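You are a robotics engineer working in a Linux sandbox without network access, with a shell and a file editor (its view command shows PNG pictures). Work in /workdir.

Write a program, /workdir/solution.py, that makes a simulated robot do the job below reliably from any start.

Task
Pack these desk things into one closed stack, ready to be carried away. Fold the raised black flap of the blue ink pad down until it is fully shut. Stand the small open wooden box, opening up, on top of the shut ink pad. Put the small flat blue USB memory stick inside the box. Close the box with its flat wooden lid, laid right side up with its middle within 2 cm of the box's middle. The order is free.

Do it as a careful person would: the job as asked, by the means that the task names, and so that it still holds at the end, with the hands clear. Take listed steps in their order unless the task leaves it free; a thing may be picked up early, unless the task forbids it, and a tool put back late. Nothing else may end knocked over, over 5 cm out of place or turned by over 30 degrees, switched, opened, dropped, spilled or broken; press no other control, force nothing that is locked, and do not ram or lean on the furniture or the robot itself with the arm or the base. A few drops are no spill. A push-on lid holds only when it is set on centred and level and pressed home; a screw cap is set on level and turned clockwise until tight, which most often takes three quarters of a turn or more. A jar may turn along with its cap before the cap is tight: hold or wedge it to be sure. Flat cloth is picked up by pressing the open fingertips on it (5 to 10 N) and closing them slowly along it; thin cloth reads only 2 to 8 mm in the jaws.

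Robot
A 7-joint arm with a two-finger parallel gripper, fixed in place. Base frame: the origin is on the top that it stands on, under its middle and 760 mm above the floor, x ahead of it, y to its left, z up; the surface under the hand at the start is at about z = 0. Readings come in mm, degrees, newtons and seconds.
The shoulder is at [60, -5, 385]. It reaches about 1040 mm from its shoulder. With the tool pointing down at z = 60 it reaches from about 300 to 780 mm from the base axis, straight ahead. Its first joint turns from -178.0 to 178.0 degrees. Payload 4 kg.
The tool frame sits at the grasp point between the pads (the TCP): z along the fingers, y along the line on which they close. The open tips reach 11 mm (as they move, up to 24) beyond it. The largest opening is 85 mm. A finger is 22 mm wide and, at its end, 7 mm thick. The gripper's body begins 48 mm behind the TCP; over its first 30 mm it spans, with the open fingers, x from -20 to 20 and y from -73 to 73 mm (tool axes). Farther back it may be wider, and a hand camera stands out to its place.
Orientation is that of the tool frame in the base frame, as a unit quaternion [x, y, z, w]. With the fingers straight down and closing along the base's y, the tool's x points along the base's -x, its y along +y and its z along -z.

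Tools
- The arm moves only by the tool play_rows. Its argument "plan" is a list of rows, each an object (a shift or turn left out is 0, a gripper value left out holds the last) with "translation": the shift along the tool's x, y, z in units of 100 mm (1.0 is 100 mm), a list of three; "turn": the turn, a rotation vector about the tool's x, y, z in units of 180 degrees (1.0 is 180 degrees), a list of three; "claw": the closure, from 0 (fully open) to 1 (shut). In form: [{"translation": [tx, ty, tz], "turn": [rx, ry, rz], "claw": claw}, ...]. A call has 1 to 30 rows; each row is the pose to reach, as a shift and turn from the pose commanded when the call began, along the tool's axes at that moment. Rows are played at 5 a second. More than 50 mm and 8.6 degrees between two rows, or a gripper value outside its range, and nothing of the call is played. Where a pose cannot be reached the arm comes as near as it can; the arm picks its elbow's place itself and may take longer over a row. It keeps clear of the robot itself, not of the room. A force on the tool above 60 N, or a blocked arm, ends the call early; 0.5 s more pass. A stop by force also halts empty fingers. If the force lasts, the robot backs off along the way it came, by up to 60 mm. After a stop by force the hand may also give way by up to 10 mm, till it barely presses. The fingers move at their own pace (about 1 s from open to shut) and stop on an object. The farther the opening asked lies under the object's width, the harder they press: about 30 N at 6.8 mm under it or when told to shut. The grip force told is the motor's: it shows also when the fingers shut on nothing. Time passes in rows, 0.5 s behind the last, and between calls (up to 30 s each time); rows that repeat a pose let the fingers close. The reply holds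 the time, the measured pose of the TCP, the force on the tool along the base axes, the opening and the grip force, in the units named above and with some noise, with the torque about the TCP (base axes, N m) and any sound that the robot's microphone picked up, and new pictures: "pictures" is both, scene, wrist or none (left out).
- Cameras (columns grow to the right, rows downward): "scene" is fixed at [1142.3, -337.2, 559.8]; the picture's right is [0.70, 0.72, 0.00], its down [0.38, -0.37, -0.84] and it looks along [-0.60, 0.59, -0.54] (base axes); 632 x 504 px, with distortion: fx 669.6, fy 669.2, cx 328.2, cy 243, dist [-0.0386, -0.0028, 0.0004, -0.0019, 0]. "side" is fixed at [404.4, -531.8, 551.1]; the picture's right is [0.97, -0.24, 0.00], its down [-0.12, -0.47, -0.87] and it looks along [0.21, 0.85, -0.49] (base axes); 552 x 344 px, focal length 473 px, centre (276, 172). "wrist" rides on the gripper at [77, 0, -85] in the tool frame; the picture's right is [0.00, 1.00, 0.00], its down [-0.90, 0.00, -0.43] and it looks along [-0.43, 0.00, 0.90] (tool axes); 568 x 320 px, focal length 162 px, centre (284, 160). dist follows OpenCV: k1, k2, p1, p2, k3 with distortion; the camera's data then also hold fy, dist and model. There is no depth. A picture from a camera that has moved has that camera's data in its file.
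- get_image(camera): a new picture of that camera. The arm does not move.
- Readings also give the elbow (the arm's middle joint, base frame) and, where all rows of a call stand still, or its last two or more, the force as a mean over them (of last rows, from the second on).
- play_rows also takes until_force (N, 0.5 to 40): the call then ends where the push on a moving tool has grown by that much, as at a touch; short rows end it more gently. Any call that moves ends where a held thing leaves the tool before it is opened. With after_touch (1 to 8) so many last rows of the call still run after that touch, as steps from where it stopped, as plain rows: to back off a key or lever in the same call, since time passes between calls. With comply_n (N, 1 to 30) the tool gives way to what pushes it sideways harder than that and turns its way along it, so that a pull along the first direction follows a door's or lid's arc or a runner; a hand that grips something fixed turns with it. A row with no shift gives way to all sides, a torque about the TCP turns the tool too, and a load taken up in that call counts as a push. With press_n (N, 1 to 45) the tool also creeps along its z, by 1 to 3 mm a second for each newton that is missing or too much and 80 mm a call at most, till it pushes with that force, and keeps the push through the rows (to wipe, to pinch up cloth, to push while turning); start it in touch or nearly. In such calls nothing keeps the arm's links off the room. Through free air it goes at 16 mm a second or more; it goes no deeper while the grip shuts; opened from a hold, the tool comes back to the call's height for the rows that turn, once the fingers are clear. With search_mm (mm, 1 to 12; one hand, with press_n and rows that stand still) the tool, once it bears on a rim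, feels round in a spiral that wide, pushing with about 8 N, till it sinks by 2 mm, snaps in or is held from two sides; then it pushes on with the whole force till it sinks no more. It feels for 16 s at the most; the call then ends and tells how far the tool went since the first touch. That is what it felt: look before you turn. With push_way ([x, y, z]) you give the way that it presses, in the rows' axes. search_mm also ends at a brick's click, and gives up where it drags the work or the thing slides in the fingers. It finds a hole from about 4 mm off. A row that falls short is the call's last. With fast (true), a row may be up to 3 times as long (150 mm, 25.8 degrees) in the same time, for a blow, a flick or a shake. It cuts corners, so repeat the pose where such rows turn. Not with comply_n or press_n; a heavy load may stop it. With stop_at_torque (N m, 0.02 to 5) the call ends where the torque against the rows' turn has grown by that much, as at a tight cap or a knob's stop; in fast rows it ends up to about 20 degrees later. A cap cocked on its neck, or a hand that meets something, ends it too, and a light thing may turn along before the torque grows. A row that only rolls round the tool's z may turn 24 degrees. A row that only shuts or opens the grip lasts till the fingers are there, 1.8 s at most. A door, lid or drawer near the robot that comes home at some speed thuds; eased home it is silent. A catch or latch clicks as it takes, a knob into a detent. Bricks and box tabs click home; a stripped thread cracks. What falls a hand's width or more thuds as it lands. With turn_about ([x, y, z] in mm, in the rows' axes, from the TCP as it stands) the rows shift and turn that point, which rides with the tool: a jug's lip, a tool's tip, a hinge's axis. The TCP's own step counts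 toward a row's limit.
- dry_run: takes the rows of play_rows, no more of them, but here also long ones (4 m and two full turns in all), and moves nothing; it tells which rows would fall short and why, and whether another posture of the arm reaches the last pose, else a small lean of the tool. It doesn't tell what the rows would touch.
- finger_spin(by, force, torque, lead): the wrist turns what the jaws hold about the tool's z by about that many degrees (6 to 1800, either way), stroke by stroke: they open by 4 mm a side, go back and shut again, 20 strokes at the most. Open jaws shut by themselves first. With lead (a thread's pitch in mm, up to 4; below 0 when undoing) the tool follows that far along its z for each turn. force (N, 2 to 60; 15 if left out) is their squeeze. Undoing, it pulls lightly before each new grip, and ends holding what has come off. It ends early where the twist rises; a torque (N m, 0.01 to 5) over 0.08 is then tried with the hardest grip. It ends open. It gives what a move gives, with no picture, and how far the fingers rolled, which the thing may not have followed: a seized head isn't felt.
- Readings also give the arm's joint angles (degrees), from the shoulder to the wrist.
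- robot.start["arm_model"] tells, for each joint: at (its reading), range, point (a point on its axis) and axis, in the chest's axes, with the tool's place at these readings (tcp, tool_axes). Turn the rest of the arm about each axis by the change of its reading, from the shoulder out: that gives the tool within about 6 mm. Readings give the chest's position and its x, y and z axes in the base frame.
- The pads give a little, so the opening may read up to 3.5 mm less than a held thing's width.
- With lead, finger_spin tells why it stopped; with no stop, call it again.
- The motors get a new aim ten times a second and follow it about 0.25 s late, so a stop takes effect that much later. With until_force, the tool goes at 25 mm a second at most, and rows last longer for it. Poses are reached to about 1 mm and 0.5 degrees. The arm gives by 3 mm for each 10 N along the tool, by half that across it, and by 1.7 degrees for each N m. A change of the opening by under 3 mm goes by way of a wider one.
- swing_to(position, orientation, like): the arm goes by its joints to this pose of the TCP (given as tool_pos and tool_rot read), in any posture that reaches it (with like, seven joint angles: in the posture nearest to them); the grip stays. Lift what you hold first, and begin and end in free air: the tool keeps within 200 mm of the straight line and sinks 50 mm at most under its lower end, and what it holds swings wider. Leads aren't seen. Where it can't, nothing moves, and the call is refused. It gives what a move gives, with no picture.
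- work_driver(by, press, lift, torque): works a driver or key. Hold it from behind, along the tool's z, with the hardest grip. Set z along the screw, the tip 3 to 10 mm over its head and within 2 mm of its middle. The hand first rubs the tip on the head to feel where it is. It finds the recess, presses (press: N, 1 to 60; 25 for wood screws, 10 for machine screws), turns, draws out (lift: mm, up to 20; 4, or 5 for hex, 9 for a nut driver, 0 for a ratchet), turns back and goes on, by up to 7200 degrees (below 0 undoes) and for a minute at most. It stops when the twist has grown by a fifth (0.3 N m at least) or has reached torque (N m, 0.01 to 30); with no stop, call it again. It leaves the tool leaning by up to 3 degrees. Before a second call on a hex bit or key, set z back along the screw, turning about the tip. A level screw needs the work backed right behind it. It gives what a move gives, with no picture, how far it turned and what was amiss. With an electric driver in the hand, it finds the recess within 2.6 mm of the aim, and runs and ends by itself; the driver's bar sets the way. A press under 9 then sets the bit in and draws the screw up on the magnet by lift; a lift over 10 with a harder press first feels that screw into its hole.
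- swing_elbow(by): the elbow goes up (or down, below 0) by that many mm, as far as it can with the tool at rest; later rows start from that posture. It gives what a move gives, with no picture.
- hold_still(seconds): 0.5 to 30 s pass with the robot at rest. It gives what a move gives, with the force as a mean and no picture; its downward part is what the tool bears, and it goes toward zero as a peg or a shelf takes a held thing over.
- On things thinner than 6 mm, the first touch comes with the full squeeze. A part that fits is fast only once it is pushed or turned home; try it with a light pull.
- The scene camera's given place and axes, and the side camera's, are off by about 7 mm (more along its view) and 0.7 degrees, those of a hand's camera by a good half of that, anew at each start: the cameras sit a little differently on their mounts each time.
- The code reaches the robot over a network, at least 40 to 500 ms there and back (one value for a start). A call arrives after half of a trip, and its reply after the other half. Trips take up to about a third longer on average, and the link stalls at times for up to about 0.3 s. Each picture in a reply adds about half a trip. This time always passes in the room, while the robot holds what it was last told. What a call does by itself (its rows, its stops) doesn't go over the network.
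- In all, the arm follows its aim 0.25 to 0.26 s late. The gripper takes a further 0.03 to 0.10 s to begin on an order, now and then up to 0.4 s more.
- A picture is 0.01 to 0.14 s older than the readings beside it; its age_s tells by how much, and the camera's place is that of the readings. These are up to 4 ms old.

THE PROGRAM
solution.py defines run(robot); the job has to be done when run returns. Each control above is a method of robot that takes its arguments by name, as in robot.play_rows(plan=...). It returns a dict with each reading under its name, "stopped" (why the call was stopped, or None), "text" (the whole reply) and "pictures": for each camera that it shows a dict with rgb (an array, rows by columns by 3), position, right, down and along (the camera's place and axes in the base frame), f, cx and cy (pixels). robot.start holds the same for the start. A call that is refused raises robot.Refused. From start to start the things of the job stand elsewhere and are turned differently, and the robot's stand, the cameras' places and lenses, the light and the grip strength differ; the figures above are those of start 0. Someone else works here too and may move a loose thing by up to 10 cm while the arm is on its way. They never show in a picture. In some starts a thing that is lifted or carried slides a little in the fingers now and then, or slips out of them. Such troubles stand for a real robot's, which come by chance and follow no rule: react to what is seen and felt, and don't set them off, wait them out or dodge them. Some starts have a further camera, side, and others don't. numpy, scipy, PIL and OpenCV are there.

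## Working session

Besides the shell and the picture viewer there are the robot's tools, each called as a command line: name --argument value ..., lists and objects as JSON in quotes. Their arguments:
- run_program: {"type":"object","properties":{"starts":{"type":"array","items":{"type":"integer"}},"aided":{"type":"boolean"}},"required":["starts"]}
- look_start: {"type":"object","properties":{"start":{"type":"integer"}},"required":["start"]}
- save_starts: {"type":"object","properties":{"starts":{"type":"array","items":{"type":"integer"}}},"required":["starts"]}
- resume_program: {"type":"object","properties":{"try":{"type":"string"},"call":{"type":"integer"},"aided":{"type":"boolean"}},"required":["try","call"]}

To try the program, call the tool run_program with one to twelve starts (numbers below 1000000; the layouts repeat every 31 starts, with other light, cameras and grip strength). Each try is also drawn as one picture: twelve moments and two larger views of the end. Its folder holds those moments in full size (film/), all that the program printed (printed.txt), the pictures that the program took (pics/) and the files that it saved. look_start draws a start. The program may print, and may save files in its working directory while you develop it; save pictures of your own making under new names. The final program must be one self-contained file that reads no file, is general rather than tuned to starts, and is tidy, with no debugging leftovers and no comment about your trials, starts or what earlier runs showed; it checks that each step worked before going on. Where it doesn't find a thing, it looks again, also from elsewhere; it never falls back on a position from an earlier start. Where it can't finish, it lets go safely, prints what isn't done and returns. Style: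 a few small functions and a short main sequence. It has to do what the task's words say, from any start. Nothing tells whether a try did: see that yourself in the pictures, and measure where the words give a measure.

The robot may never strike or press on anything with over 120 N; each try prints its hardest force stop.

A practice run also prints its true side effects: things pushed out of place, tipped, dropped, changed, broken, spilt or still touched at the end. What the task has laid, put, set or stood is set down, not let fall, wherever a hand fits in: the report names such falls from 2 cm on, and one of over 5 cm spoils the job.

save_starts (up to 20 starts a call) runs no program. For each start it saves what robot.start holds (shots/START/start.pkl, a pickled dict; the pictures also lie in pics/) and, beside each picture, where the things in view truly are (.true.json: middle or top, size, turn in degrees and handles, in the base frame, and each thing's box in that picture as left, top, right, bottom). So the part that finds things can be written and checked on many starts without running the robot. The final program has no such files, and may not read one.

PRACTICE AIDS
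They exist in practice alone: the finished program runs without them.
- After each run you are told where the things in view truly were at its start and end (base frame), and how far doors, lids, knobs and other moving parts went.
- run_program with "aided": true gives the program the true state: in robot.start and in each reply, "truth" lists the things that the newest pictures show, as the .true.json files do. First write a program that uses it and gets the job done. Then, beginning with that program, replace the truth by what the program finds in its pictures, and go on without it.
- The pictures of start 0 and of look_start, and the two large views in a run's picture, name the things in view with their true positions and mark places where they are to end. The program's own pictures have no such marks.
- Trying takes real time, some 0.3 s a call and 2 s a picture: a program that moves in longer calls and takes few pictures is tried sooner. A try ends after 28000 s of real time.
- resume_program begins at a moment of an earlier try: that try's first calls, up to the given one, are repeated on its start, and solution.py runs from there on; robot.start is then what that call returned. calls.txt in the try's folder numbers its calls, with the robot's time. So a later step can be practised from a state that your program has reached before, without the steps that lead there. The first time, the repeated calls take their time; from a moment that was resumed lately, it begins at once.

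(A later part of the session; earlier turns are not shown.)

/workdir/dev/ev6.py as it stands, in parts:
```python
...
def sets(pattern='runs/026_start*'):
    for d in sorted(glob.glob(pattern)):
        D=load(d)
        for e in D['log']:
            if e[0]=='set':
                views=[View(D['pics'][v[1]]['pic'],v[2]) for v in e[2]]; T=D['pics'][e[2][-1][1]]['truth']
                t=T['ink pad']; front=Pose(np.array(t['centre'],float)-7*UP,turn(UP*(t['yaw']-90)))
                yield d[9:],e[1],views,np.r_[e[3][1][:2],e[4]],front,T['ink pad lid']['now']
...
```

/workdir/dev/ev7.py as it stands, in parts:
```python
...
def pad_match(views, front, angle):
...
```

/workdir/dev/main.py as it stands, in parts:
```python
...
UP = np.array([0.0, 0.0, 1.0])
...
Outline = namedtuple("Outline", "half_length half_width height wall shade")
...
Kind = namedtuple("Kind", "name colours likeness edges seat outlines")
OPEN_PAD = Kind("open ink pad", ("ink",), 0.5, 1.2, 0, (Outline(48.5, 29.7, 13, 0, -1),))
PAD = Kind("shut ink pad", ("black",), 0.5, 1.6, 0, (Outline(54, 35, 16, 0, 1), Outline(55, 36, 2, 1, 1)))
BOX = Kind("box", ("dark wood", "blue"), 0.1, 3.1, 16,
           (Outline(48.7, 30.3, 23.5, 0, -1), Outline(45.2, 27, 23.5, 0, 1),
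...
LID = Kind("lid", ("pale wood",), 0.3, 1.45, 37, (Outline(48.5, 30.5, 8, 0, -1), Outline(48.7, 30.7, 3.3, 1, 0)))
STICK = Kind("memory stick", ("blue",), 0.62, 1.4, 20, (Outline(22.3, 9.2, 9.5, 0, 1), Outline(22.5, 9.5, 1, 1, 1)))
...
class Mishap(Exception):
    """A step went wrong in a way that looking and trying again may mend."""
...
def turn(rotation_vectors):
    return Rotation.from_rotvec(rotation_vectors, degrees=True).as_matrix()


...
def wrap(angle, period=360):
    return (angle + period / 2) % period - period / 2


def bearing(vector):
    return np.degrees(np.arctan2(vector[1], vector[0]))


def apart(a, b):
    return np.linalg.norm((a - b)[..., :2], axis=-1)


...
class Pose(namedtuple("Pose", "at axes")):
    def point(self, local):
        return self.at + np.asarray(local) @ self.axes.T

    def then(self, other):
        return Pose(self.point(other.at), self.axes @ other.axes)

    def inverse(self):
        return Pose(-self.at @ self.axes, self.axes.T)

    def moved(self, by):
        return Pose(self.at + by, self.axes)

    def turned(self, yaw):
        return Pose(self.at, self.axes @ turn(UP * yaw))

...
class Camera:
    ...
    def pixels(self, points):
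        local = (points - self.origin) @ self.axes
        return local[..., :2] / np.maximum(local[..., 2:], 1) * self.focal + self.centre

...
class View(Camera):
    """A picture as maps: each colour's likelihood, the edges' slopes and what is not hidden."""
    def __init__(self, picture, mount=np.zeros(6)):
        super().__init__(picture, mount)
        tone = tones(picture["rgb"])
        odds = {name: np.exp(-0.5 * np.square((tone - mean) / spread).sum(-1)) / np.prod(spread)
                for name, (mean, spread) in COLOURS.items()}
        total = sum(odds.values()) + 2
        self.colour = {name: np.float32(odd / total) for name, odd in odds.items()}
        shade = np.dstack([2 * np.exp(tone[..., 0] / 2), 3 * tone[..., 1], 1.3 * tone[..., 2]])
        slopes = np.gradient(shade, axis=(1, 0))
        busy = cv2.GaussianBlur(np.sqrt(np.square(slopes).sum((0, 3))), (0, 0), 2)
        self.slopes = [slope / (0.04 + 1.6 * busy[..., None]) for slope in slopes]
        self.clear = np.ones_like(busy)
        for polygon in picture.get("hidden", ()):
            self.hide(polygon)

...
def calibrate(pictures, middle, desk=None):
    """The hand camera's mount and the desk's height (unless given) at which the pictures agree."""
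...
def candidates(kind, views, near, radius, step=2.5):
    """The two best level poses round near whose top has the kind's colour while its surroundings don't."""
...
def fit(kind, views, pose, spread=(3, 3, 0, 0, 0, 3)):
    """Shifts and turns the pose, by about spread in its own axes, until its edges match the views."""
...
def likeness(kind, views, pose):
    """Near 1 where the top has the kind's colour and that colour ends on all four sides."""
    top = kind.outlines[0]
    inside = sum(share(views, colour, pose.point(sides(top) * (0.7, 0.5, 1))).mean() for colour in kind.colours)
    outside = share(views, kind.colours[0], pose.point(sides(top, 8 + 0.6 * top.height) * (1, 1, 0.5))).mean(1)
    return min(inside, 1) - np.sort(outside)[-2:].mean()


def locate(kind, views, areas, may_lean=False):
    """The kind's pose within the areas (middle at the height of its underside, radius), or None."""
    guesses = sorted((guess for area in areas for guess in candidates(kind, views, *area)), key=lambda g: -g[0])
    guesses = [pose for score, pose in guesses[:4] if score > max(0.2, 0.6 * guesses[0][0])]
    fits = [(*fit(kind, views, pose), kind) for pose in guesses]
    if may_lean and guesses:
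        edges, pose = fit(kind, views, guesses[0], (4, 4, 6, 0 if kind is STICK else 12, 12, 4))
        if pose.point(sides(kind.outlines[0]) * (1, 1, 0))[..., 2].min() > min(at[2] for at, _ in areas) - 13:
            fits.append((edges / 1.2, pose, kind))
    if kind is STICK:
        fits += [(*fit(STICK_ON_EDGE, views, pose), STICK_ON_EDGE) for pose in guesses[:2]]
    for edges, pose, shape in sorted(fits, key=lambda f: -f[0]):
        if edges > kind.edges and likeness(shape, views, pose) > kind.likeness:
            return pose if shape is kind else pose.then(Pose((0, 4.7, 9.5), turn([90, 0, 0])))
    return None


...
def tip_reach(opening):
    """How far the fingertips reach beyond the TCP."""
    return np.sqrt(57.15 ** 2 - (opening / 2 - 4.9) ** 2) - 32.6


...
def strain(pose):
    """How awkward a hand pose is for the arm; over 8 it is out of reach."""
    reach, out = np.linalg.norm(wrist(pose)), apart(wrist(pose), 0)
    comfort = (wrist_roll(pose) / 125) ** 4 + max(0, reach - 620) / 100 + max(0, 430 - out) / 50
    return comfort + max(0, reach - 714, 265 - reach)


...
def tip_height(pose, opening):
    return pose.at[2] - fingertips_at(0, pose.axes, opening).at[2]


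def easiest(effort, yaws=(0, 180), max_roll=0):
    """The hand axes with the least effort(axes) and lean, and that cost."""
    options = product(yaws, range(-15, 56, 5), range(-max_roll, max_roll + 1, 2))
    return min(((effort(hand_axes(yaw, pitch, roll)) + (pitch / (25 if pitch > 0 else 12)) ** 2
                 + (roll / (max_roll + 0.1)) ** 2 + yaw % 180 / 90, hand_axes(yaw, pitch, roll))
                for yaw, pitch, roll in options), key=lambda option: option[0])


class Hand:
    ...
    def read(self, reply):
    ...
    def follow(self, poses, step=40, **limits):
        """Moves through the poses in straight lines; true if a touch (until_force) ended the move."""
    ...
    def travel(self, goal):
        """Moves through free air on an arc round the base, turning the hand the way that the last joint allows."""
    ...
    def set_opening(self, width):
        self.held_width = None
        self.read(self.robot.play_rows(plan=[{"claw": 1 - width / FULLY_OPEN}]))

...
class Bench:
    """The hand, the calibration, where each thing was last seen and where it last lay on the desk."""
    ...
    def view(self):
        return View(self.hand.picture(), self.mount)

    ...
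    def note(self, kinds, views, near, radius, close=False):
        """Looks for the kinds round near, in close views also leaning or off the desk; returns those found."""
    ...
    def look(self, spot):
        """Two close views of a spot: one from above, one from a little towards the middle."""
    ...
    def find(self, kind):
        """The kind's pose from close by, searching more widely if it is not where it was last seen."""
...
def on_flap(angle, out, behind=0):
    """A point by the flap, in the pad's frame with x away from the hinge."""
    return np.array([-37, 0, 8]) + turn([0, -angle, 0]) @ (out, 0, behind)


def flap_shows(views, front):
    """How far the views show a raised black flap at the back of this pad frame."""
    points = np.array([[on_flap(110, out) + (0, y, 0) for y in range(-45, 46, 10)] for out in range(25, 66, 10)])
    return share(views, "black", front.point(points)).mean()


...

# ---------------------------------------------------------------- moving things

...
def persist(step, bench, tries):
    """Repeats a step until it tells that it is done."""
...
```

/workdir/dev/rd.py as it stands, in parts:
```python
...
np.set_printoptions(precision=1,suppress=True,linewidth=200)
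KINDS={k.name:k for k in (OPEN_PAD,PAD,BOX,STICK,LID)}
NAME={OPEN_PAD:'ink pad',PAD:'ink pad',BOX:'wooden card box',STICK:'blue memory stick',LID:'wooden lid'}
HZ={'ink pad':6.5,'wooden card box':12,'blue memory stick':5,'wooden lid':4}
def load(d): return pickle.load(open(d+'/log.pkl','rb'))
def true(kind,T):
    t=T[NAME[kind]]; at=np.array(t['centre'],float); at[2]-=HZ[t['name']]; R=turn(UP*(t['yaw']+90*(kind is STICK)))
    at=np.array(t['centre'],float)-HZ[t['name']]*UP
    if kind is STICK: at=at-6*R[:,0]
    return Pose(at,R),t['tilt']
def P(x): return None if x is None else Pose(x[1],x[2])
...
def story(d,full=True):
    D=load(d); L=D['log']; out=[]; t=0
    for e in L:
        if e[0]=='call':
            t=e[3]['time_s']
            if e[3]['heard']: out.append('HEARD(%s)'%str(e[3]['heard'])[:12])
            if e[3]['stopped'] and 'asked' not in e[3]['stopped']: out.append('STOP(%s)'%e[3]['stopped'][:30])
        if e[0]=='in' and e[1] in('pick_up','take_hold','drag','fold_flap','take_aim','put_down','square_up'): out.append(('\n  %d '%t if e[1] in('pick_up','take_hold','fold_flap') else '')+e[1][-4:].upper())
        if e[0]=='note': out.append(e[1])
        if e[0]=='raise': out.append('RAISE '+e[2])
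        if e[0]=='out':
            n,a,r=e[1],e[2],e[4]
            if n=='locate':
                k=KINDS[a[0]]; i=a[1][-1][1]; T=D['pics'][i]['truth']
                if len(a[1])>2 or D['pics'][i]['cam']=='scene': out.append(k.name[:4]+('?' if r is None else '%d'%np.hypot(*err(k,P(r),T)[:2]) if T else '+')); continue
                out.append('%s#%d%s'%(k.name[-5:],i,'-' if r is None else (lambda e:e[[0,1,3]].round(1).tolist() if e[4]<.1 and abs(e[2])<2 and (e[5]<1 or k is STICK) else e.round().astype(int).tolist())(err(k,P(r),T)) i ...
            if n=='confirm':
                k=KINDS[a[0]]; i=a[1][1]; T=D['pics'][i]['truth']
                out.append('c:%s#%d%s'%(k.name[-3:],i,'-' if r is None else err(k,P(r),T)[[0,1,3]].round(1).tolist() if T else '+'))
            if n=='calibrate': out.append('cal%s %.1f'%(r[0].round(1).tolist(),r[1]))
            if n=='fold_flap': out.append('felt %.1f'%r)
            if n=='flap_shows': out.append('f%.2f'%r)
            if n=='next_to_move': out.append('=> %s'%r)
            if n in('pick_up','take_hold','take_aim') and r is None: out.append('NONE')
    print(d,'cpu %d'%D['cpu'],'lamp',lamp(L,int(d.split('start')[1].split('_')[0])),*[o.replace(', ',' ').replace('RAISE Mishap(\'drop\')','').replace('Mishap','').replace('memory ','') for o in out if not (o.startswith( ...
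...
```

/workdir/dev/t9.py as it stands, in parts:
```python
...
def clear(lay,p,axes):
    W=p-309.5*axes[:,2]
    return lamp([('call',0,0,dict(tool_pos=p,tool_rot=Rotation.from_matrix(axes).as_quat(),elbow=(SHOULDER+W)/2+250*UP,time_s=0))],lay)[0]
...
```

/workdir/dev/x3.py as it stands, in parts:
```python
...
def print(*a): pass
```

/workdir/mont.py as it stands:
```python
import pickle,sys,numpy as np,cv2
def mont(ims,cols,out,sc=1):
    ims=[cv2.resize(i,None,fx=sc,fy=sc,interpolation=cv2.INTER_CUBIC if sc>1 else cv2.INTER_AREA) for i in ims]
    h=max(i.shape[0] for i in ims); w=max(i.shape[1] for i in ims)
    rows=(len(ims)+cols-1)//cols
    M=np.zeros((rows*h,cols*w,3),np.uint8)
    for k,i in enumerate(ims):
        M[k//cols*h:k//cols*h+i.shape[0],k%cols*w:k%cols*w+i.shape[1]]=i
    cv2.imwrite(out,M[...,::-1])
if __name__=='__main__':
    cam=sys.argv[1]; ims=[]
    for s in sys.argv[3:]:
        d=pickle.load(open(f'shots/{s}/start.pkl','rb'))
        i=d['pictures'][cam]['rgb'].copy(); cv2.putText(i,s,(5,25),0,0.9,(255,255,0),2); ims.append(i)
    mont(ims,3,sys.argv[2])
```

```bash
cd /workdir && cat > dev/ev8.py <<'EOF'
import sys; sys.path[:0]=['dev','.']
from ev7 import *
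ANY=Kind('pad',('dark',),0,0,0,(Outline(54,35,13,0,1),Outline(55,36,2,1,1)))
good=[];bad=[]
for d,tag,views,near,front,angle in sets():
    for v in views: v.colour['dark']=v.colour['black']+v.colour['ink']
    c=list(candidates(ANY,views,near,200 if tag=='look' else 380))
    for n in [front.at+(x,y,0) for x,y in((-200,0),(-150,180),(0,220))]: c+=list(candidates(ANY,views,n,110))[:1]
    for k,(g,p) in enumerate(c):
        off=apart(p.at,front.at)
        if g<.3 or (k and off<60): continue
        e,q=fit(ANY,views,p); o=front.inverse().then(q)
        row=(round(float(g),2),round(float(likeness(ANY,views,p)),2),round(float(likeness(ANY,views,q)),2),round(float(e),2),angle,d[5:],tag[0],o.at[:2].round().tolist(),round(wrap(bearing(o.axes[:,1]),180)))
        (good if off<25 else bad).append(row)
print(len(good),len(bad))
for k in (0,2,3):
    print('good',k); [print('  ',*r) for r in sorted(good,key=lambda r:r[k])[:5]]
    print('bad',k); [print('  ',*r) for r in sorted(bad,key=lambda r:-r[k])[:4]]
print('worst pos'); [print('  ',*r) for r in sorted(good,key=lambda r:-np.hypot(*r[7])-abs(r[8]))[:6]]
EOF
time python dev/ev8.py
```

```text
80 104
good 0
   0.51 0.61 0.24 1.51 45.0 192 l [-2.0, 1.0] 0
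   0.63 0.35 0.36 1.98 28.1 195 l [-2.0, -0.0] 1
   0.63 0.59 0.49 1.96 79.4 7 l [0.0, 2.0] 0
   0.64 0.54 0.54 2.31 87.1 29 l [4.0, -5.0] -1
   0.64 0.57 0.57 1.76 93.8 7 l [-1.0, 2.0] 0
bad 0
   0.59 0.26 0.22 1.73 61.6 29 l [36.0, 248.0] -85
   0.58 0.3 0.28 1.18 82.1 192 l [80.0, 92.0] 68
   0.57 0.16 0.2 1.77 36.6 17 l [-138.0, 84.0] 55
   0.57 0.16 0.2 1.77 36.6 17 l [-138.0, 84.0] 55
good 2
   0.51 0.61 0.24 1.51 45.0 192 l [-2.0, 1.0] 0
   0.65 0.34 0.33 1.84 35.3 29 l [-1.0, 2.0] 1
   0.63 0.35 0.36 1.98 28.1 195 l [-2.0, -0.0] 1
   0.65 0.55 0.43 1.78 20.2 29 l [-1.0, 0.0] 0
   0.72 0.36 0.44 1.9 68.4 195 l [-6.0, -1.0] 0
bad 2
   0.49 0.42 0.42 0.45 55.7 195 s [305.0, 128.0] -11
   0.42 0.39 0.35 1.1 73.8 29 l [16.0, 286.0] 1
   0.47 0.22 0.34 0.94 55.7 195 l [282.0, 119.0] -64
   0.41 0.21 0.31 0.99 74.9 17 l [-53.0, 208.0] 39
good 3
   0.77 0.77 0.76 1.34 23.1 17 l [-3.0, 0.0] 0
   0.76 0.82 0.82 1.43 82.1 192 l [-4.0, 1.0] 1
   0.74 0.74 0.69 1.44 29.1 7 l [-4.0, 3.0] 0
   0.69 0.89 0.65 1.49 15.3 195 l [-1.0, -1.0] 0
   0.51 0.61 0.24 1.51 45.0 192 l [-2.0, 1.0] 0
bad 3
   0.5 -0.02 -0.03 1.99 41.7 195 s [59.0, 117.0] 68
   0.44 -0.03 -0.04 1.96 28.1 195 l [23.0, 153.0] -22
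   0.47 0.01 0.02 1.92 43.5 7 l [-64.0, -293.0] -8
   0.49 0.01 0.05 1.9 50.7 17 l [-123.0, 61.0] -35
worst pos
   0.79 0.77 0.74 1.77 74.9 17 l [-7.0, 6.0] -1
   0.73 0.71 0.6 1.52 86.9 17 l [-5.0, 5.0] -2
   0.77 0.64 0.59 1.76 57.7 192 l [-6.0, 3.0] 2
   0.67 0.65 0.63 1.89 93.8 7 l [-5.0, 4.0] -2
   0.77 0.68 0.66 1.81 68.4 195 l [-7.0, -2.0] 1
   0.72 0.54 0.59 1.69 57.7 192 l [-5.0, 3.0] 2
real	2m12.713s
user	2m10.491s
sys	0m1.087s
```

```bash
cd /workdir && python - <<'EOF'
s=open('dev/main.py').read()
def rep(a,b):
    global s
    assert s.count(a)==1,a
    s=s.replace(a,b)
rep('''BOX = Kind("box"''','''HALF_SHUT_PAD = Kind("half-shut ink pad", ("black or ink",), 0.4, 1.3, 0,
                     (Outline(54, 35, 13, 0, 1), Outline(55, 36, 2, 1, 1)))
BOX = Kind("box"''')
rep('''        shade = np.dstack([2 *''','''        self.colour["black or ink"] = self.colour["black"] + self.colour["ink"]
        shade = np.dstack([2 *''')
rep('''turn([90, 0, 0])))
    return None
''','''turn([90, 0, 0])))
    return locate(HALF_SHUT_PAD, views, areas) if kind is OPEN_PAD else None
''')
a=s.index('def flap_shows'); b=s.index('# ---------------------------------------------------------------- moving things')
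s=s[:a]+'''def pad_match(view, front, angle):
    """For each pixel of the pad, drawn in this frame with its flap at angle, how well the view agrees (-1 to 1)."""
    corners = np.array([(1, 1, 1), (1, -1, 1), (-1, -1, 1), (-1, 1, 1)])
    flap = [on_flap(angle, 36 + 36 * x, 6) + (0, 55 * y, 0) for x, y, _ in corners]
    drawn = np.zeros(view.clear.shape, np.uint8)
    for label, face in (1, corners * (36, 55, 10)), (2, corners * (30, 48, 13)), (1, flap):
        cv2.fillPoly(drawn, [np.int32(view.pixels(front.point(face)).round())], label)
    return 2 * np.where(drawn == 1, view.colour["black"], view.colour["ink"])[drawn * view.clear > 0] - 1


def flap_state(views, pad):
    """The pad's frame with x away from the hinge, and the flap's angle."""
    states = product((pad.turned(90), pad.turned(-90)), range(0, 111, 10))
    return max(states, key=lambda state: sum(pad_match(view, *state).sum() for view in views))


def fold_flap(bench, front, angle):
    """Sweeps the shut fingers over the flap from behind and presses it home; returns the height felt."""
    hand = bench.hand
    points = [on_flap(lean, 58, 8) - (11, 0, 0) for lean in range(110, 9, -10)]

    def pose_at(point, axes):
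        return front.then(Pose(point - tip_reach(0) * axes[:, 2], axes))

    start = points[0] - (22, 0, 0)
    _, axes = easiest(lambda axes: max(strain(pose_at(point, axes)) for point in (start, points[-1])), max_roll=10)
    behind, *path = (pose_at(point, axes) for point in (start, *points))
    hand.set_opening(0)
    hand.travel(behind.moved(UP * 40))
    if hand.follow([behind], until_force=3):
        raise Mishap("something is in the way behind the flap")
    hand.follow(path[:2], step=12, until_force=8)
    if pad_match(bench.view(), front, min(angle, 100)).mean() < 0.3:
        raise Mishap("the flap is not where it was")
    hand.follow(path[2:], step=12, until_force=8)
    if not hand.follow([hand.pose.moved(-18 * UP)], step=0.35, until_force=4):
        raise Mishap("the fingers missed the flap")
    return tip_height(hand.pose, 0)


def shut_flap(bench):
    """Folds the flap down; true if it is then felt and seen to be shut."""
    pad = bench.find(OPEN_PAD)
    desk = fold_flap(bench, *flap_state(bench.views, pad)) - PAD.outlines[0].height
    if abs(desk - bench.desk) > 6:
        return False
    bench.mount, bench.desk = calibrate(bench.pictures, bench.middle, desk + 0.5)
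    return PAD in bench.note([PAD], bench.look(pad), pad.at, 15)


'''+s[b:]
open('dev/main.py','w').write(s)
h=open('dev/hook.py').read().replace('flap_shows','flap_state'); open('dev/hook.py','w').write(h)
r=open('dev/rd.py').read().replace("if n=='flap_shows': out.append('f%.2f'%r)","if n=='flap_state': out.append('a%d'%r[1])").replace("(OPEN_PAD,PAD,BOX,STICK,LID)}","(OPEN_PAD,HALF_SHUT_PAD,PAD,BOX,STICK,LID)}").replace("NAME={OPEN_PAD:'ink pad',","NAME={OPEN_PAD:'ink pad',HALF_SHUT_PAD:'ink pad',"); open('dev/rd.py','w').write(r)
EOF
awk 'length>120' dev/main.py; cat > dev/ev9.py <<'EOF'
import sys; sys.path[:0]=['dev','.']
from rd import *
import main
for s in range(40):
    d=pickle.load(open(f'shots/{s}/start.pkl','rb'))
    t=json.load(open(glob.glob(f'shots/{s}/pics/*scene*.true.json')[0])); t=t.get('things',t) if isinstance(t,dict) else t
    c=np.array([x for x in t if x['name']=='ink pad'][0]['centre'])
    v=[View(d['pictures']['scene'])]; area=[(np.r_[d['tool_pos'][:2],0],500)]
    a=locate(OPEN_PAD._replace(name='x'),v,area)
    if a is None:
        b=locate(HALF_SHUT_PAD,v,area); print(s,'-' if b is None else round(apart(b.at,c)),end='; ')
EOF
python dev/ev9.py
cat > dev/x7.py <<'EOF'

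def _harness(robot):
    bench=Bench(robot); persist(get_bearings,bench,2); persist(shut_flap,bench,5)
_run=_harness
EOF
cat dev/main.py dev/hook.py dev/x7.py > solution.py
```

```text
9 15; 11 13; 
```

```bash
cd /workdir && python - <<'EOF'
s=open('dev/main.py').read()
a='''    hand.set_opening(0)
    hand.travel(behind.moved(UP * 40))
'''
assert a in s
s=s.replace(a,'''    hand.travel(behind.moved(UP * 40))
    hand.set_opening(0)
''')
open('dev/main.py','w').write(s)
EOF
cat dev/main.py dev/hook.py dev/x7.py > solution.py
```

```text
(no output)
```

run_program --starts '[195,20,11,5,4,22,13,0]' --aided true

```text
start 195: the program ran to its end; ended at 94 s after 57 calls; force stops 0; side effects: none; picture: runs/029_start195/film.png
truly, at the start (base frame, mm): ink pad lid middle [667.0, 196.0, 41.0], turned to 110.1 degrees (shut 0.0, open 180.0); wooden card box middle [830.0, 217.0, 12.0], turned 173.0 degrees; ink pad middle [645.0, 246.0, 7.0], turned -157.0 degrees; blue memory stick middle [820.0, 92.0, 5.0], turned 0.0 degrees; wooden lid middle [784.0, 10.0, 4.0], turned 0.0 degrees; keyboard middle [330.0, 235.0, 13.0], turned 1.0 degrees
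truly, at the end (base frame, mm): ink pad lid middle [645.0, 246.0, 14.0], turned to -0.0 degrees (shut 0.0, open 180.0); wooden card box middle [830.0, 217.0, 12.0], turned 173.0 degrees; ink pad middle [645.0, 246.0, 7.0], turned -157.0 degrees; blue memory stick middle [820.0, 92.0, 5.0], turned 0.0 degrees; wooden lid middle [784.0, 10.0, 4.0], turned 0.0 degrees; battery pack middle [510.0, 400.0, 28.0], turned 0.0 degrees; battery pack middle [500.0, 470.0, 28.0], turned 10.0 degrees; microfibre cloth middle [777.0, 469.0, 3.0]; spray bottle trigger middle [605.0, 537.0, 180.0], turned to -0.0 degrees (shut 0.0, open 20.0); battery charger middle [420.0, 450.0, 17.0], turned 0.0 degrees; spray bottle middle [575.0, 545.0, 112.0], turned 165.0 degrees; keyboard middle [330.0, 235.0, 13.0], turned 1.0 degrees; water bottle middle [670.0, 580.0, 107.0], turned 0.0 degrees; orange memory stick middle [320.0, 358.0, 5.0], turned 20.0 degrees; lid middle [670.0, 580.0, 210.0], turned 0.0 degrees; sponge middle [1060.0, 225.0, 16.0]
truly, parts that move: ink pad lid turns from 0 (shut) to 180 (open) degrees: 110.1 at the start, -0 to 110.1 on the way, -0 at the end; spray bottle trigger turns from 0 (shut) to 20 (open) degrees: -0 at the start, -0 to -0 on the way, -0 at the end

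start 20: the program ran to its end; ended at 85 s after 55 calls; force stops 0; side effects: none; picture: runs/029_start20/film.png
truly, at the start (base frame, mm): ink pad lid middle [626.0, 189.0, 1.0], turned to 110.1 degrees (shut 0.0, open 180.0); wooden card box middle [539.0, 166.0, -28.0], turned -131.0 degrees; ink pad middle [677.0, 210.0, -33.0], turned 112.0 degrees; blue memory stick middle [480.0, 308.0, -35.0], turned 180.0 degrees; wooden lid middle [782.0, 348.0, -36.0], turned 180.0 degrees; sponge middle [240.0, 175.0, -24.0]; microfibre cloth middle [523.0, -69.0, -37.0]; cordless desk lamp middle [310.0, -101.0, 188.0], turned 180.0 degrees; lid middle [630.0, -180.0, 170.0], turned 180.0 degrees; spray bottle trigger middle [695.0, -137.0, 140.0], turned to -0.0 degrees (shut 0.0, open 20.0); water bottle middle [630.0, -180.0, 67.0], turned 180.0 degrees; desk lamp switch middle [263.0, -173.0, -18.0], slid to -0.0 (shut 0.0, open 2.0)
truly, at the end (base frame, mm): ink pad lid middle [678.0, 210.0, -26.0], turned to -0.0 degrees (shut 0.0, open 180.0); wooden card box middle [539.0, 166.0, -28.0], turned -131.0 degrees; ink pad middle [678.0, 210.0, -33.0], turned 112.0 degrees; blue memory stick middle [480.0, 308.0, -35.0], turned 180.0 degrees; wooden lid middle [782.0, 348.0, -36.0], turned 180.0 degrees; battery pack middle [790.0, 0.0, -12.0], turned 180.0 degrees; keyboard middle [970.0, 165.0, -27.0], turned -179.0 degrees; battery pack middle [800.0, -70.0, -12.0], turned -170.0 degrees; microfibre cloth middle [523.0, -69.0, -37.0]; battery charger middle [880.0, -50.0, -23.0], turned 180.0 degrees; spray bottle trigger middle [695.0, -137.0, 140.0], turned to -0.0 degrees (shut 0.0, open 20.0); spray bottle middle [725.0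, -145.0, 72.0], turned -15.0 degrees; water bottle middle [630.0, -180.0, 67.0], turned 180.0 degrees; lid middle [630.0, -180.0, 170.0], turned 180.0 degrees; sponge middle [240.0, 175.0, -24.0]
truly, parts that move: ink pad lid turns from 0 (shut) to 180 (open) degrees: 110.1 at the start, -0 to 110.1 on the way, -0 at the end; spray bottle trigger turns from 0 (shut) to 20 (open) degrees: -0 at the start, -0 to -0 on the way, -0 at the end; desk lamp switch slides from 0 (shut) to 2 (open) mm: -0 at the start, -0 to -0 on the way, -0 at the end

start 11: the program ran to its end; ended at 91 s after 57 calls; force stops 0; side effects: none; picture: runs/029_start11/film.png
truly, at the start (base frame, mm): ink pad lid middle [473.0, 209.0, 41.0], turned to 110.1 degrees (shut 0.0, open 180.0); wooden card box middle [584.0, 257.0, 12.0], turned -115.0 degrees; ink pad middle [437.0, 250.0, 7.0], turned -139.0 degrees; blue memory stick middle [620.0, 92.0, 5.0], turned 0.0 degrees; wooden lid middle [546.0, 112.0, 4.0], turned 0.0 degrees
truly, at the end (base frame, mm): ink pad lid middle [437.0, 250.0, 14.0], turned to -0.0 degrees (shut 0.0, open 180.0); wooden card box middle [584.0, 257.0, 12.0], turned -115.0 degrees; ink pad middle [437.0, 250.0, 7.0], turned -139.0 degrees; blue memory stick middle [620.0, 92.0, 5.0], turned 0.0 degrees; wooden lid middle [546.0, 112.0, 4.0], turned 0.0 degrees; battery pack middle [310.0, 400.0, 28.0], turned 0.0 degrees; battery pack middle [300.0, 470.0, 28.0], turned 10.0 degrees; microfibre cloth middle [577.0, 469.0, 3.0]; spray bottle trigger middle [405.0, 537.0, 180.0], turned to -0.0 degrees (shut 0.0, open 20.0); battery charger middle [220.0, 450.0, 17.0], turned 0.0 degrees; keyboard middle [130.0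, 235.0, 13.0], turned 1.0 degrees; spray bottle middle [375.0, 545.0, 112.0], turned 165.0 degrees; orange memory stick middle [120.0, 358.0, 5.0], turned 20.0 degrees; water bottle middle [470.0, 580.0, 107.0], turned 0.0 degrees; battery charger lead middle [221.0, 610.0, -17.0]; pen middle [115.0, 535.0, 5.0], turned 17.0 degrees
truly, parts that move: ink pad lid turns from 0 (shut) to 180 (open) degrees: 110.1 at the start, -0 to 110.1 on the way, -0 at the end; spray bottle trigger turns from 0 (shut) to 20 (open) degrees: -0 at the start, -0 to -0 on the way, -0 at the end; backup key slides from 0 (shut) to 2 (open) mm: -0 at the start, -0 to -0 on the way, -0 at the end

start 5: the program ran to its end; ended at 105 s after 60 calls; force stops 0; side effects: none; picture: runs/029_start5/film.png
truly, at the start (base frame, mm): ink pad lid middle [493.0, 85.0, 41.0], turned to 110.1 degrees (shut 0.0, open 180.0); wooden card box middle [618.0, 278.0, 12.0], turned 155.0 degrees; ink pad middle [438.0, 82.0, 7.0], turned -86.0 degrees; blue memory stick middle [620.0, 92.0, 5.0], turned 0.0 degrees; wooden lid middle [387.0, -29.0, 4.0], turned 0.0 degrees
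truly, at the end (base frame, mm): ink pad lid middle [438.0, 82.0, 14.0], turned to -0.0 degrees (shut 0.0, open 180.0); wooden card box middle [618.0, 278.0, 12.0], turned 155.0 degrees; ink pad middle [438.0, 82.0, 7.0], turned -86.0 degrees; blue memory stick middle [620.0, 92.0, 5.0], turned 0.0 degrees; wooden lid middle [387.0, -29.0, 4.0], turned 0.0 degrees; battery pack middle [310.0, 400.0, 28.0], turned 0.0 degrees; keyboard middle [130.0, 235.0, 13.0], turned 1.0 degrees; battery pack middle [300.0, 470.0, 28.0], turned 10.0 degrees; microfibre cloth middle [577.0, 469.0, 3.0]; orange memory stick middle [120.0, 358.0, 5.0], turned 20.0 degrees; battery charger middle [220.0, 450.0, 17.0], turned 0.0 degrees
truly, parts that move: ink pad lid turns from 0 (shut) to 180 (open) degrees: 110.1 at the start, -0 to 110.1 on the way, -0 at the end

start 4: the program ran to its end; ended at 111 s after 58 calls; force stops 0; side effects: none; picture: runs/029_start4/film.png
truly, at the start (base frame, mm): ink pad lid middle [500.0, 123.0, 41.0], turned to 110.1 degrees (shut 0.0, open 180.0); wooden card box middle [564.0, 352.0, 12.0], turned -12.0 degrees; ink pad middle [555.0, 126.0, 7.0], turned 93.0 degrees; blue memory stick middle [620.0, 92.0, 5.0], turned 0.0 degrees; wooden lid middle [437.0, 25.0, 4.0], turned 0.0 degrees; spray bottle trigger middle [405.0, 537.0, 180.0], turned to -0.0 degrees (shut 0.0, open 20.0); lid middle [470.0, 580.0, 210.0], turned 0.0 degrees; battery pack middle [310.0, 400.0, 28.0], turned 0.0 degrees; spray bottle middle [375.0, 545.0, 112.0], turned 165.0 degrees; battery pack middle [300.0, 470.0, 28.0], turned 10.0 degrees; water bottle middle [470.0, 580.0, 107.0], turned 0.0 degrees; microfibre cloth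 middle [577.0, 469.0, 3.0]; battery charger middle [220.0, 450.0, 17.0], turned 0.0 degrees; desk mains plug middle [580.0, 688.0, 170.0], turned 0.0 degrees; keyboard middle [130.0, 235.0, 13.0], turned 1.0 degrees; orange memory stick middle [120.0, 358.0, 5.0], turned 20.0 degrees
truly, at the end (base frame, mm): ink pad lid middle [555.0, 126.0, 14.0], turned to -0.0 degrees (shut 0.0, open 180.0); wooden card box middle [564.0, 352.0, 12.0], turned -12.0 degrees; ink pad middle [555.0, 126.0, 7.0], turned 93.0 degrees; blue memory stick middle [620.0, 92.0, 5.0], turned 0.0 degrees; wooden lid middle [437.0, 25.0, 4.0], turned 0.0 degrees; sponge middle [860.0, 225.0, 16.0]; microfibre cloth middle [577.0, 469.0, 3.0]; battery pack middle [310.0, 400.0, 28.0], turned 0.0 degrees
truly, parts that move: ink pad lid turns from 0 (shut) to 180 (open) degrees: 110.1 at the start, -0 to 110.1 on the way, -0 at the end; spray bottle trigger turns from 0 (shut) to 20 (open) degrees: -0 at the start, -0 to -0 on the way, -0 at the end

start 22: the program ran to its end; ended at 105 s after 60 calls; force stops 0; side effects: none; picture: runs/029_start22/film.png
truly, at the start (base frame, mm): ink pad lid middle [584.0, 266.0, 1.0], turned to 110.1 degrees (shut 0.0, open 180.0); wooden card box middle [359.0, 150.0, -28.0], turned -87.0 degrees; ink pad middle [635.0, 285.0, -33.0], turned 111.0 degrees; blue memory stick middle [480.0, 308.0, -35.0], turned 180.0 degrees; wooden lid middle [659.0, 404.0, -36.0], turned 180.0 degrees; lid middle [630.0, -180.0, 170.0], turned 180.0 degrees; spray bottle trigger middle [695.0, -137.0, 140.0], turned to -0.0 degrees (shut 0.0, open 20.0); microfibre cloth middle [523.0, -69.0, -37.0]; water bottle middle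 [630.0, -180.0, 67.0], turned 180.0 degrees; cordless desk lamp middle [310.0, -101.0, 188.0], turned 180.0 degrees; desk mains plug middle [520.0, -288.0, 130.0], turned 180.0 degrees; spray bottle middle [725.0, -145.0, 72.0], turned -15.0 degrees; battery pack middle [790.0, 0.0, -12.0], turned 180.0 degrees; desk mains cord middle [483.0, -237.0, -27.0]; sponge middle [240.0, 175.0, -24.0]; battery pack middle [800.0, -70.0, -12.0], turned -170.0 degrees
truly, at the end (base frame, mm): ink pad lid middle [638.0, 285.0, -26.0], turned to -0.0 degrees (shut 0.0, open 180.0); wooden card box middle [359.0, 150.0, -28.0], turned -87.0 degrees; ink pad middle [638.0, 285.0, -33.0], turned 111.0 degrees; blue memory stick middle [480.0, 308.0, -35.0], turned 180.0 degrees; wooden lid middle [659.0, 404.0, -36.0], turned 180.0 degrees; battery pack middle [790.0, 0.0, -12.0], turned 180.0 degrees; keyboard middle [970.0, 165.0, -27.0], turned -179.0 degrees; microfibre cloth middle [523.0, -69.0, -37.0]; battery pack middle [800.0, -70.0, -12.0], turned -170.0 degrees; battery charger middle [880.0, -50.0, -23.0], turned 180.0 degrees; spray bottle trigger middle [695.0, -137.0, 140.0], turned to -0.0 degrees (shut 0.0, open 20.0); orange memory stick middle [980.0, 41.0, -35.0], turned -160.0 degrees; sponge middle [240.0, 175.0, -24.0]; spray bottle middle [725.0, -145.0, 72.0], turned -15.0 degrees; water bottle middle [630.0, -180.0, 67.0], turned 180.0 degrees
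truly, parts that move: ink pad lid turns from 0 (shut) to 180 (open) degrees: 110.1 at the start, -0 to 110.1 on the way, -0 at the end; spray bottle trigger turns from 0 (shut) to 20 (open) degrees: -0 at the start, -0 to -0 on the way, -0 at the end

start 13: the program ran to its end; ended at 100 s after 64 calls; force stops 0; side effects: none; picture: runs/029_start13/film.png
truly, at the start (base frame, mm): ink pad lid middle [542.0, 204.0, 41.0], turned to 110.1 degrees (shut 0.0, open 180.0); wooden card box middle [630.0, 253.0, 12.0], turned 128.0 degrees; ink pad middle [488.0, 198.0, 7.0], turned -84.0 degrees; blue memory stick middle [620.0, 92.0, 5.0], turned 0.0 degrees; wooden lid middle [450.0, 7.0, 4.0], turned 0.0 degrees; spray bottle trigger middle [405.0, 537.0, 180.0], turned to -0.0 degrees (shut 0.0, open 20.0); lid middle [470.0, 580.0, 210.0], turned 0.0 degrees; spray bottle middle [375.0, 545.0, 112.0], turned 165.0 degrees; battery pack middle [300.0, 470.0, 28.0], turned 10.0 degrees; battery pack middle [310.0, 400.0, 28.0], turned 0.0 degrees; battery charger middle [220.0, 450.0, 17.0], turned 0.0 degrees; water bottle middle [470.0, 580.0, 107.0], turned 0.0 degrees; orange memory stick middle [120.0, 358.0, 5.0], turned 20.0 degrees; pen middle [115.0, 535.0, 5.0], turned 17.0 degrees; battery charger lead middle [221.0, 610.0, -17.0]; backup key middle [26.0, 418.0, 30.0], slid to -0.0 (shut 0.0, open 2.0)
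truly, at the end (base frame, mm): ink pad lid middle [487.0, 198.0, 14.0], turned to -0.0 degrees (shut 0.0, open 180.0); wooden card box middle [630.0, 253.0, 12.0], turned 128.0 degrees; ink pad middle [487.0, 198.0, 7.0], turned -84.0 degrees; blue memory stick middle [620.0, 92.0, 5.0], turned 0.0 degrees; wooden lid middle [450.0, 7.0, 4.0], turned 0.0 degrees; battery pack middle [310.0, 400.0, 28.0], turned 0.0 degrees; microfibre cloth middle [577.0, 469.0, 3.0]; battery pack middle [300.0, 470.0, 28.0], turned 10.0 degrees; spray bottle trigger middle [405.0, 537.0, 180.0], turned to -0.0 degrees (shut 0.0, open 20.0); keyboard middle [130.0, 235.0, 13.0], turned 1.0 degrees; sponge middle [860.0, 225.0, 16.0]; spray bottle middle [375.0, 545.0, 112.0], turned 165.0 degrees; battery charger middle [220.0, 450.0, 17.0], turned 0.0 degrees; water bottle middle [470.0, 580.0, 107.0], turned 0.0 degrees; lid middle [470.0, 580.0, 210.0], turned 0.0 degrees; orange memory stick middle [120.0, 358.0, 5.0], turned 20.0 degrees
truly, parts that move: ink pad lid turns from 0 (shut) to 180 (open) degrees: 110.1 at the start, -0 to 110.1 on the way, -0 at the end; spray bottle trigger turns from 0 (shut) to 20 (open) degrees: -0 at the start, -0 to -0 on the way, -0 at the end; backup key slides from 0 (shut) to 2 (open) mm: -0 at the start, -0 to -0 on the way, -0 at the end

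start 0: the program ran to its end; ended at 110 s after 59 calls; force stops 0; side effects: none; picture: runs/029_start0/film.png
truly, at the start (base frame, mm): ink pad lid middle [646.0, 166.0, 41.0], turned to 110.1 degrees (shut 0.0, open 180.0); wooden card box middle [865.0, 193.0, 12.0], turned 145.0 degrees; ink pad middle [700.0, 173.0, 7.0], turned 97.0 degrees; blue memory stick middle [770.0, 42.0, 5.0], turned 0.0 degrees; wooden lid middle [587.0, 75.0, 4.0], turned 0.0 degrees; battery pack middle [460.0, 350.0, 28.0], turned 0.0 degrees; spray bottle trigger middle [555.0, 487.0, 180.0], turned to -0.0 degrees (shut 0.0, open 20.0); battery pack middle [450.0, 420.0, 28.0], turned 10.0 degrees; lid middle [620.0, 530.0, 210.0], turned 0.0 degrees; spray bottle middle [525.0, 495.0, 112.0], turned 165.0 degrees; battery charger middle [370.0, 400.0, 17.0], turned 0.0 degrees; keyboard middle [280.0, 185.0, 13.0], turned 1.0 degrees; water bottle middle [620.0, 530.0, 107.0], turned 0.0 degrees; orange memory stick middle [270.0, 308.0, 5.0], turned 20.0 degrees; microfibre cloth middle [727.0, 419.0, 3.0]
truly, at the end (base frame, mm): ink pad lid middle [700.0, 174.0, 14.0], turned to -0.0 degrees (shut 0.0, open 180.0); wooden card box middle [865.0, 193.0, 12.0], turned 145.0 degrees; ink pad middle [700.0, 174.0, 7.0], turned 97.0 degrees; blue memory stick middle [770.0, 42.0, 5.0], turned 0.0 degrees; wooden lid middle [587.0, 75.0, 4.0], turned 0.0 degrees; microfibre cloth middle [727.0, 419.0, 3.0]; battery pack middle [460.0, 350.0, 28.0], turned 0.0 degrees; sponge middle [1010.0, 175.0, 16.0]; spray bottle trigger middle [555.0, 487.0, 180.0], turned to -0.0 degrees (shut 0.0, open 20.0); battery pack middle [450.0, 420.0, 28.0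], turned 10.0 degrees; water bottle middle [620.0, 530.0, 107.0], turned 0.0 degrees; spray bottle middle [525.0, 495.0, 112.0], turned 165.0 degrees; lid middle [620.0, 530.0, 210.0], turned 0.0 degrees; cordless desk lamp middle [940.0, 451.0, 228.0], turned 0.0 degrees; battery charger middle [370.0, 400.0, 17.0], turned 0.0 degrees; keyboard middle [280.0, 185.0, 13.0], turned 1.0 degrees
truly, parts that move: ink pad lid turns from 0 (shut) to 180 (open) degrees: 110.1 at the start, -0 to 110.1 on the way, -0 at the end; spray bottle trigger turns from 0 (shut) to 20 (open) degrees: -0 at the start, -0 to -0 on the way, -0 at the end
```

```bash
cd /workdir && cat > dev/ev10.py <<'EOF'
import sys; sys.path[:0]=['dev','.']
from rd import *
ims=[]
for d in sys.argv[1:]:
    D=load(d); L=D['log']
    st=[e for e in L if e[0]=='out' and e[1]=='flap_state'][0]; n=[e for e in L if e[0]=='in' and e[1]=='fold_flap'][0][2]
    front,angle=P(st[4][0]),st[4][1]; v=View(D['pics'][n]['pic'],st[2][0][0][2]); ims.append(D['pics'][n]['pic']['rgb'])
    m=lambda f,a=100: pad_match(v,f,a)
    s='%s a%d true %.0f n%d ok %.2f  +-8: %.2f |'%(d[9:],angle,D['pics'][n]['truth']['ink pad lid']['now'],len(m(front)),m(front).mean(),min(m(front.moved(8*turn(UP*y)[:,0])).mean() for y in range(0,360,45)))
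    for r in (40,70): s+=' '+' '.join('%5.2f'%m(front.moved(-r*front.turned(y).axes[:,0])).mean() for y in range(0,360,45))+' |'
    print(s)
mont(ims,2,'m.png',0.8)
EOF
python dev/ev10.py runs/029_start*; python dev/rd.py runs/029_start* | grep FLAP | cut -c1-150
```

```text
start0 a110 true 100 n11480 ok 0.59  +-8: 0.25 | -0.26 -0.37 -0.10 -0.50 -0.60 -0.48 -0.07 -0.34 | -0.51 -0.81 -0.50 -0.89 -0.97 -0.88 -0.47 -0.81 |
start11 a110 true 98 n900 ok 0.32  +-8: -0.26 | -0.92 -0.88 -0.70 -0.62   nan -0.52 -0.58 -0.94 | -0.96 -0.99 -0.81 -1.00   nan  0.40 -0.73 -0.99 |
start13 a110 true 100 n830 ok 0.31  +-8: -0.13 | -0.88 -0.69 -0.71 -0.61   nan -0.54 -0.68 -0.79 | -0.94 -0.97 -0.82 -1.00   nan -1.00 -0.79 -0.98 |
start195 a110 true 97 n758 ok 0.45  +-8: -0.27 | -0.94 -0.95 -0.73 -0.75   nan -0.62 -0.01 -0.96 | -0.96 -0.99 -0.83   nan   nan  0.95 -0.03 -0.99 |
start20 a110 true 100 n12831 ok 0.78  +-8: 0.44 | -0.22 -0.24  0.07 -0.40 -0.54 -0.49  0.04 -0.25 | -0.55 -0.77 -0.39 -0.74 -0.89 -0.90 -0.44 -0.77 |
start22 a110 true 97 n13664 ok 0.78  +-8: 0.45 | -0.20 -0.22  0.05 -0.45 -0.62 -0.46  0.03 -0.23 | -0.54 -0.76 -0.42 -0.89 -0.94 -0.88 -0.44 -0.78 |
start4 a110 true 96 n17673 ok 0.75  +-8: 0.38 | -0.10 -0.16  0.02 -0.40 -0.48 -0.40  0.03 -0.15 | -0.56 -0.67 -0.45 -0.86 -0.89 -0.86 -0.44 -0.65 |
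start5 a110 true 98 n1548 ok 0.45  +-8: 0.06 | -0.91 -0.66 -0.63 -0.54   nan -0.20 -0.49 -0.68 | -0.96 -0.98 -0.79 -1.00   nan -0.86 -0.68 -0.98 |
  66 FLAP HEARD(thud) felt 15.7 cal[1.5 -1.2 -6.7 0.1 -0.1 -0.3] 0.2 k pad#9[-0.8 -0.6 0.1]
  51 FLAP HEARD(thud) felt 15.8 cal[3.7 0.4 -1.5 0.2 -0.5 -0.0] 0.3 k pad#9[-1.0 -0.1 0.1]
  60 FLAP HEARD(thud) felt 15.5 cal[3.1 -0.4 -5.9 0.1 0.0 -0.0] 0.0 k pad#9[-0.5 1.3 0.2]
  54 FLAP HEARD(thud) felt 15.4 cal[1.9 2.2 -3.1 0.3 0.1 -0.5] -0.1 k pad#9[-1.2 -0.6 0.4]
  43 FLAP HEARD(thud) felt -24.5 cal[2.6 -4.6 1.3 0.1 0.2 -0.0] -40.0 k pad#9[0.8 1.2 -0.0]
  62 FLAP HEARD(thud) felt -24.4 cal[0.8 0.1 1.0 -0.3 0.2 -0.0] -39.9 k pad#9[1.7 0.4 -0.7]
  66 FLAP HEARD(thud) felt 15.4 cal[1.2 3.9 2.6 0.3 0.3 0.2] -0.1 k pad#9[1.1 -0.9 0.1]
  64 FLAP HEARD(thud) felt 15.5 cal[0.2 1.3 4.0 0.2 0.1 -0.0] 0.0 k pad#9[-1.5 -1.0 -0.5]/workdir/dev/ev10.py:10: RuntimeWarning: Mean of empty slice.
  for r in (40,70): s+=' '+' '.join('%5.2f'%m(front.moved(-r*front.turned(y).axes[:,0])).mean() for y in range(0,360,45))+' |'
numpy/_core/_methods.py:144: RuntimeWarning: invalid value encountered in divide
  ret = ret.dtype.type(ret / rcount)
```

View /workdir/m.png

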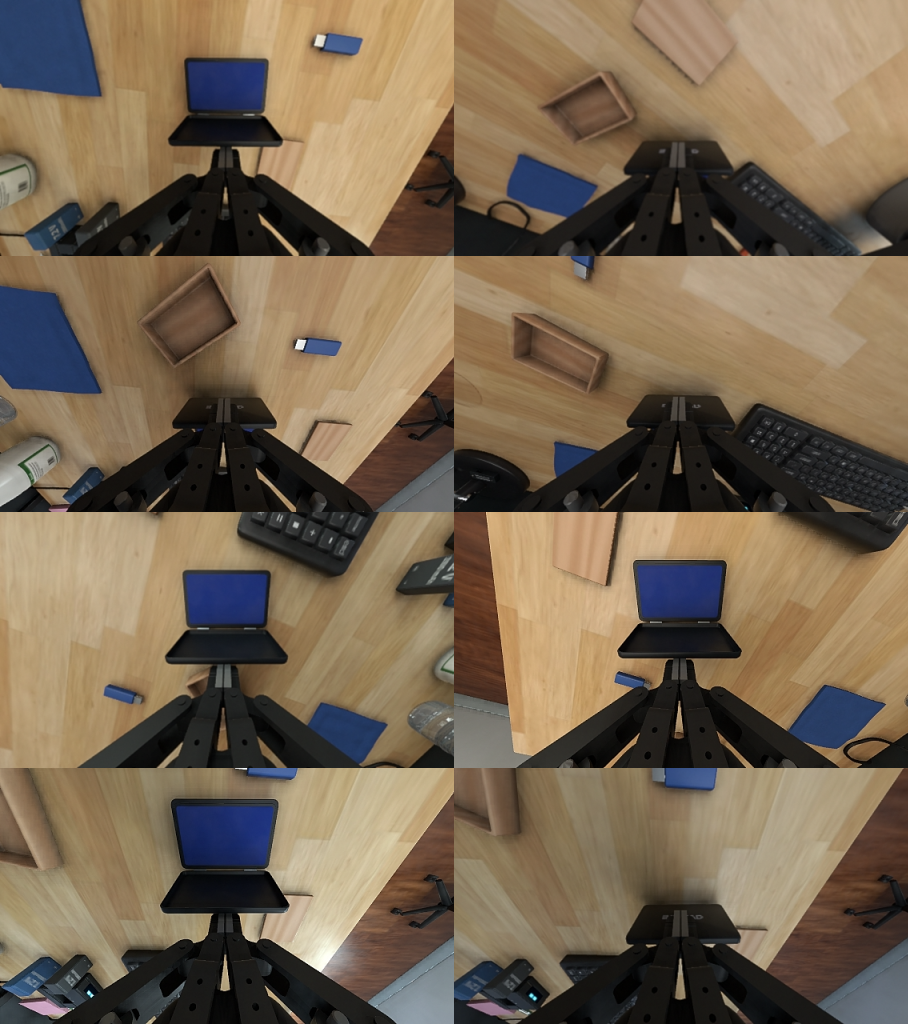

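```bash
cd /workdir && cat > dev/ev11.py <<'EOF'
import sys; sys.path[:0]=['dev','.']
from rd import *
ims=[]
for d in sys.argv[1:]:
    D=load(d); L=D['log']
    st=[e for e in L if e[0]=='out' and e[1]=='flap_state'][0]; n=[e for e in L if e[0]=='in' and e[1]=='fold_flap'][0][2]
    front=P(st[4][0]); v=View(D['pics'][n]['pic'],st[2][0][0][2])
    corners = np.array([(1, 1, 1), (1, -1, 1), (-1, -1, 1), (-1, 1, 1)])
    flap = [on_flap(100, 36 + 36 * x, 6) + (0, 55 * y, 0) for x, y, _ in corners]
    a=D['pics'][n]['pic']['rgb'].copy(); b=np.uint8(255*np.dstack([v.colour['black'],v.colour['desk'],1-v.clear]))
    for im in a,b:
        for face in corners * (36, 55, 10),corners * (30, 48, 13),flap: cv2.polylines(im,[np.int32(v.pixels(front.point(face)).round())],True,(255,255,0))
        ims.append(im[145:245,190:380])
    print(d,[round(float(pad_match(v,front,x).mean()),2) for x in (110,100,95,90,80)])
mont(ims,2,'m.png',2.5)
EOF
python dev/ev11.py runs/029_start{11,13,195}
```

```text
runs/029_start11 [0.07, 0.32, 0.53, 0.67, 0.68]
runs/029_start13 [0.03, 0.31, 0.41, 0.45, 0.47]
runs/029_start195 [0.13, 0.45, 0.64, 0.7, 0.76]
```

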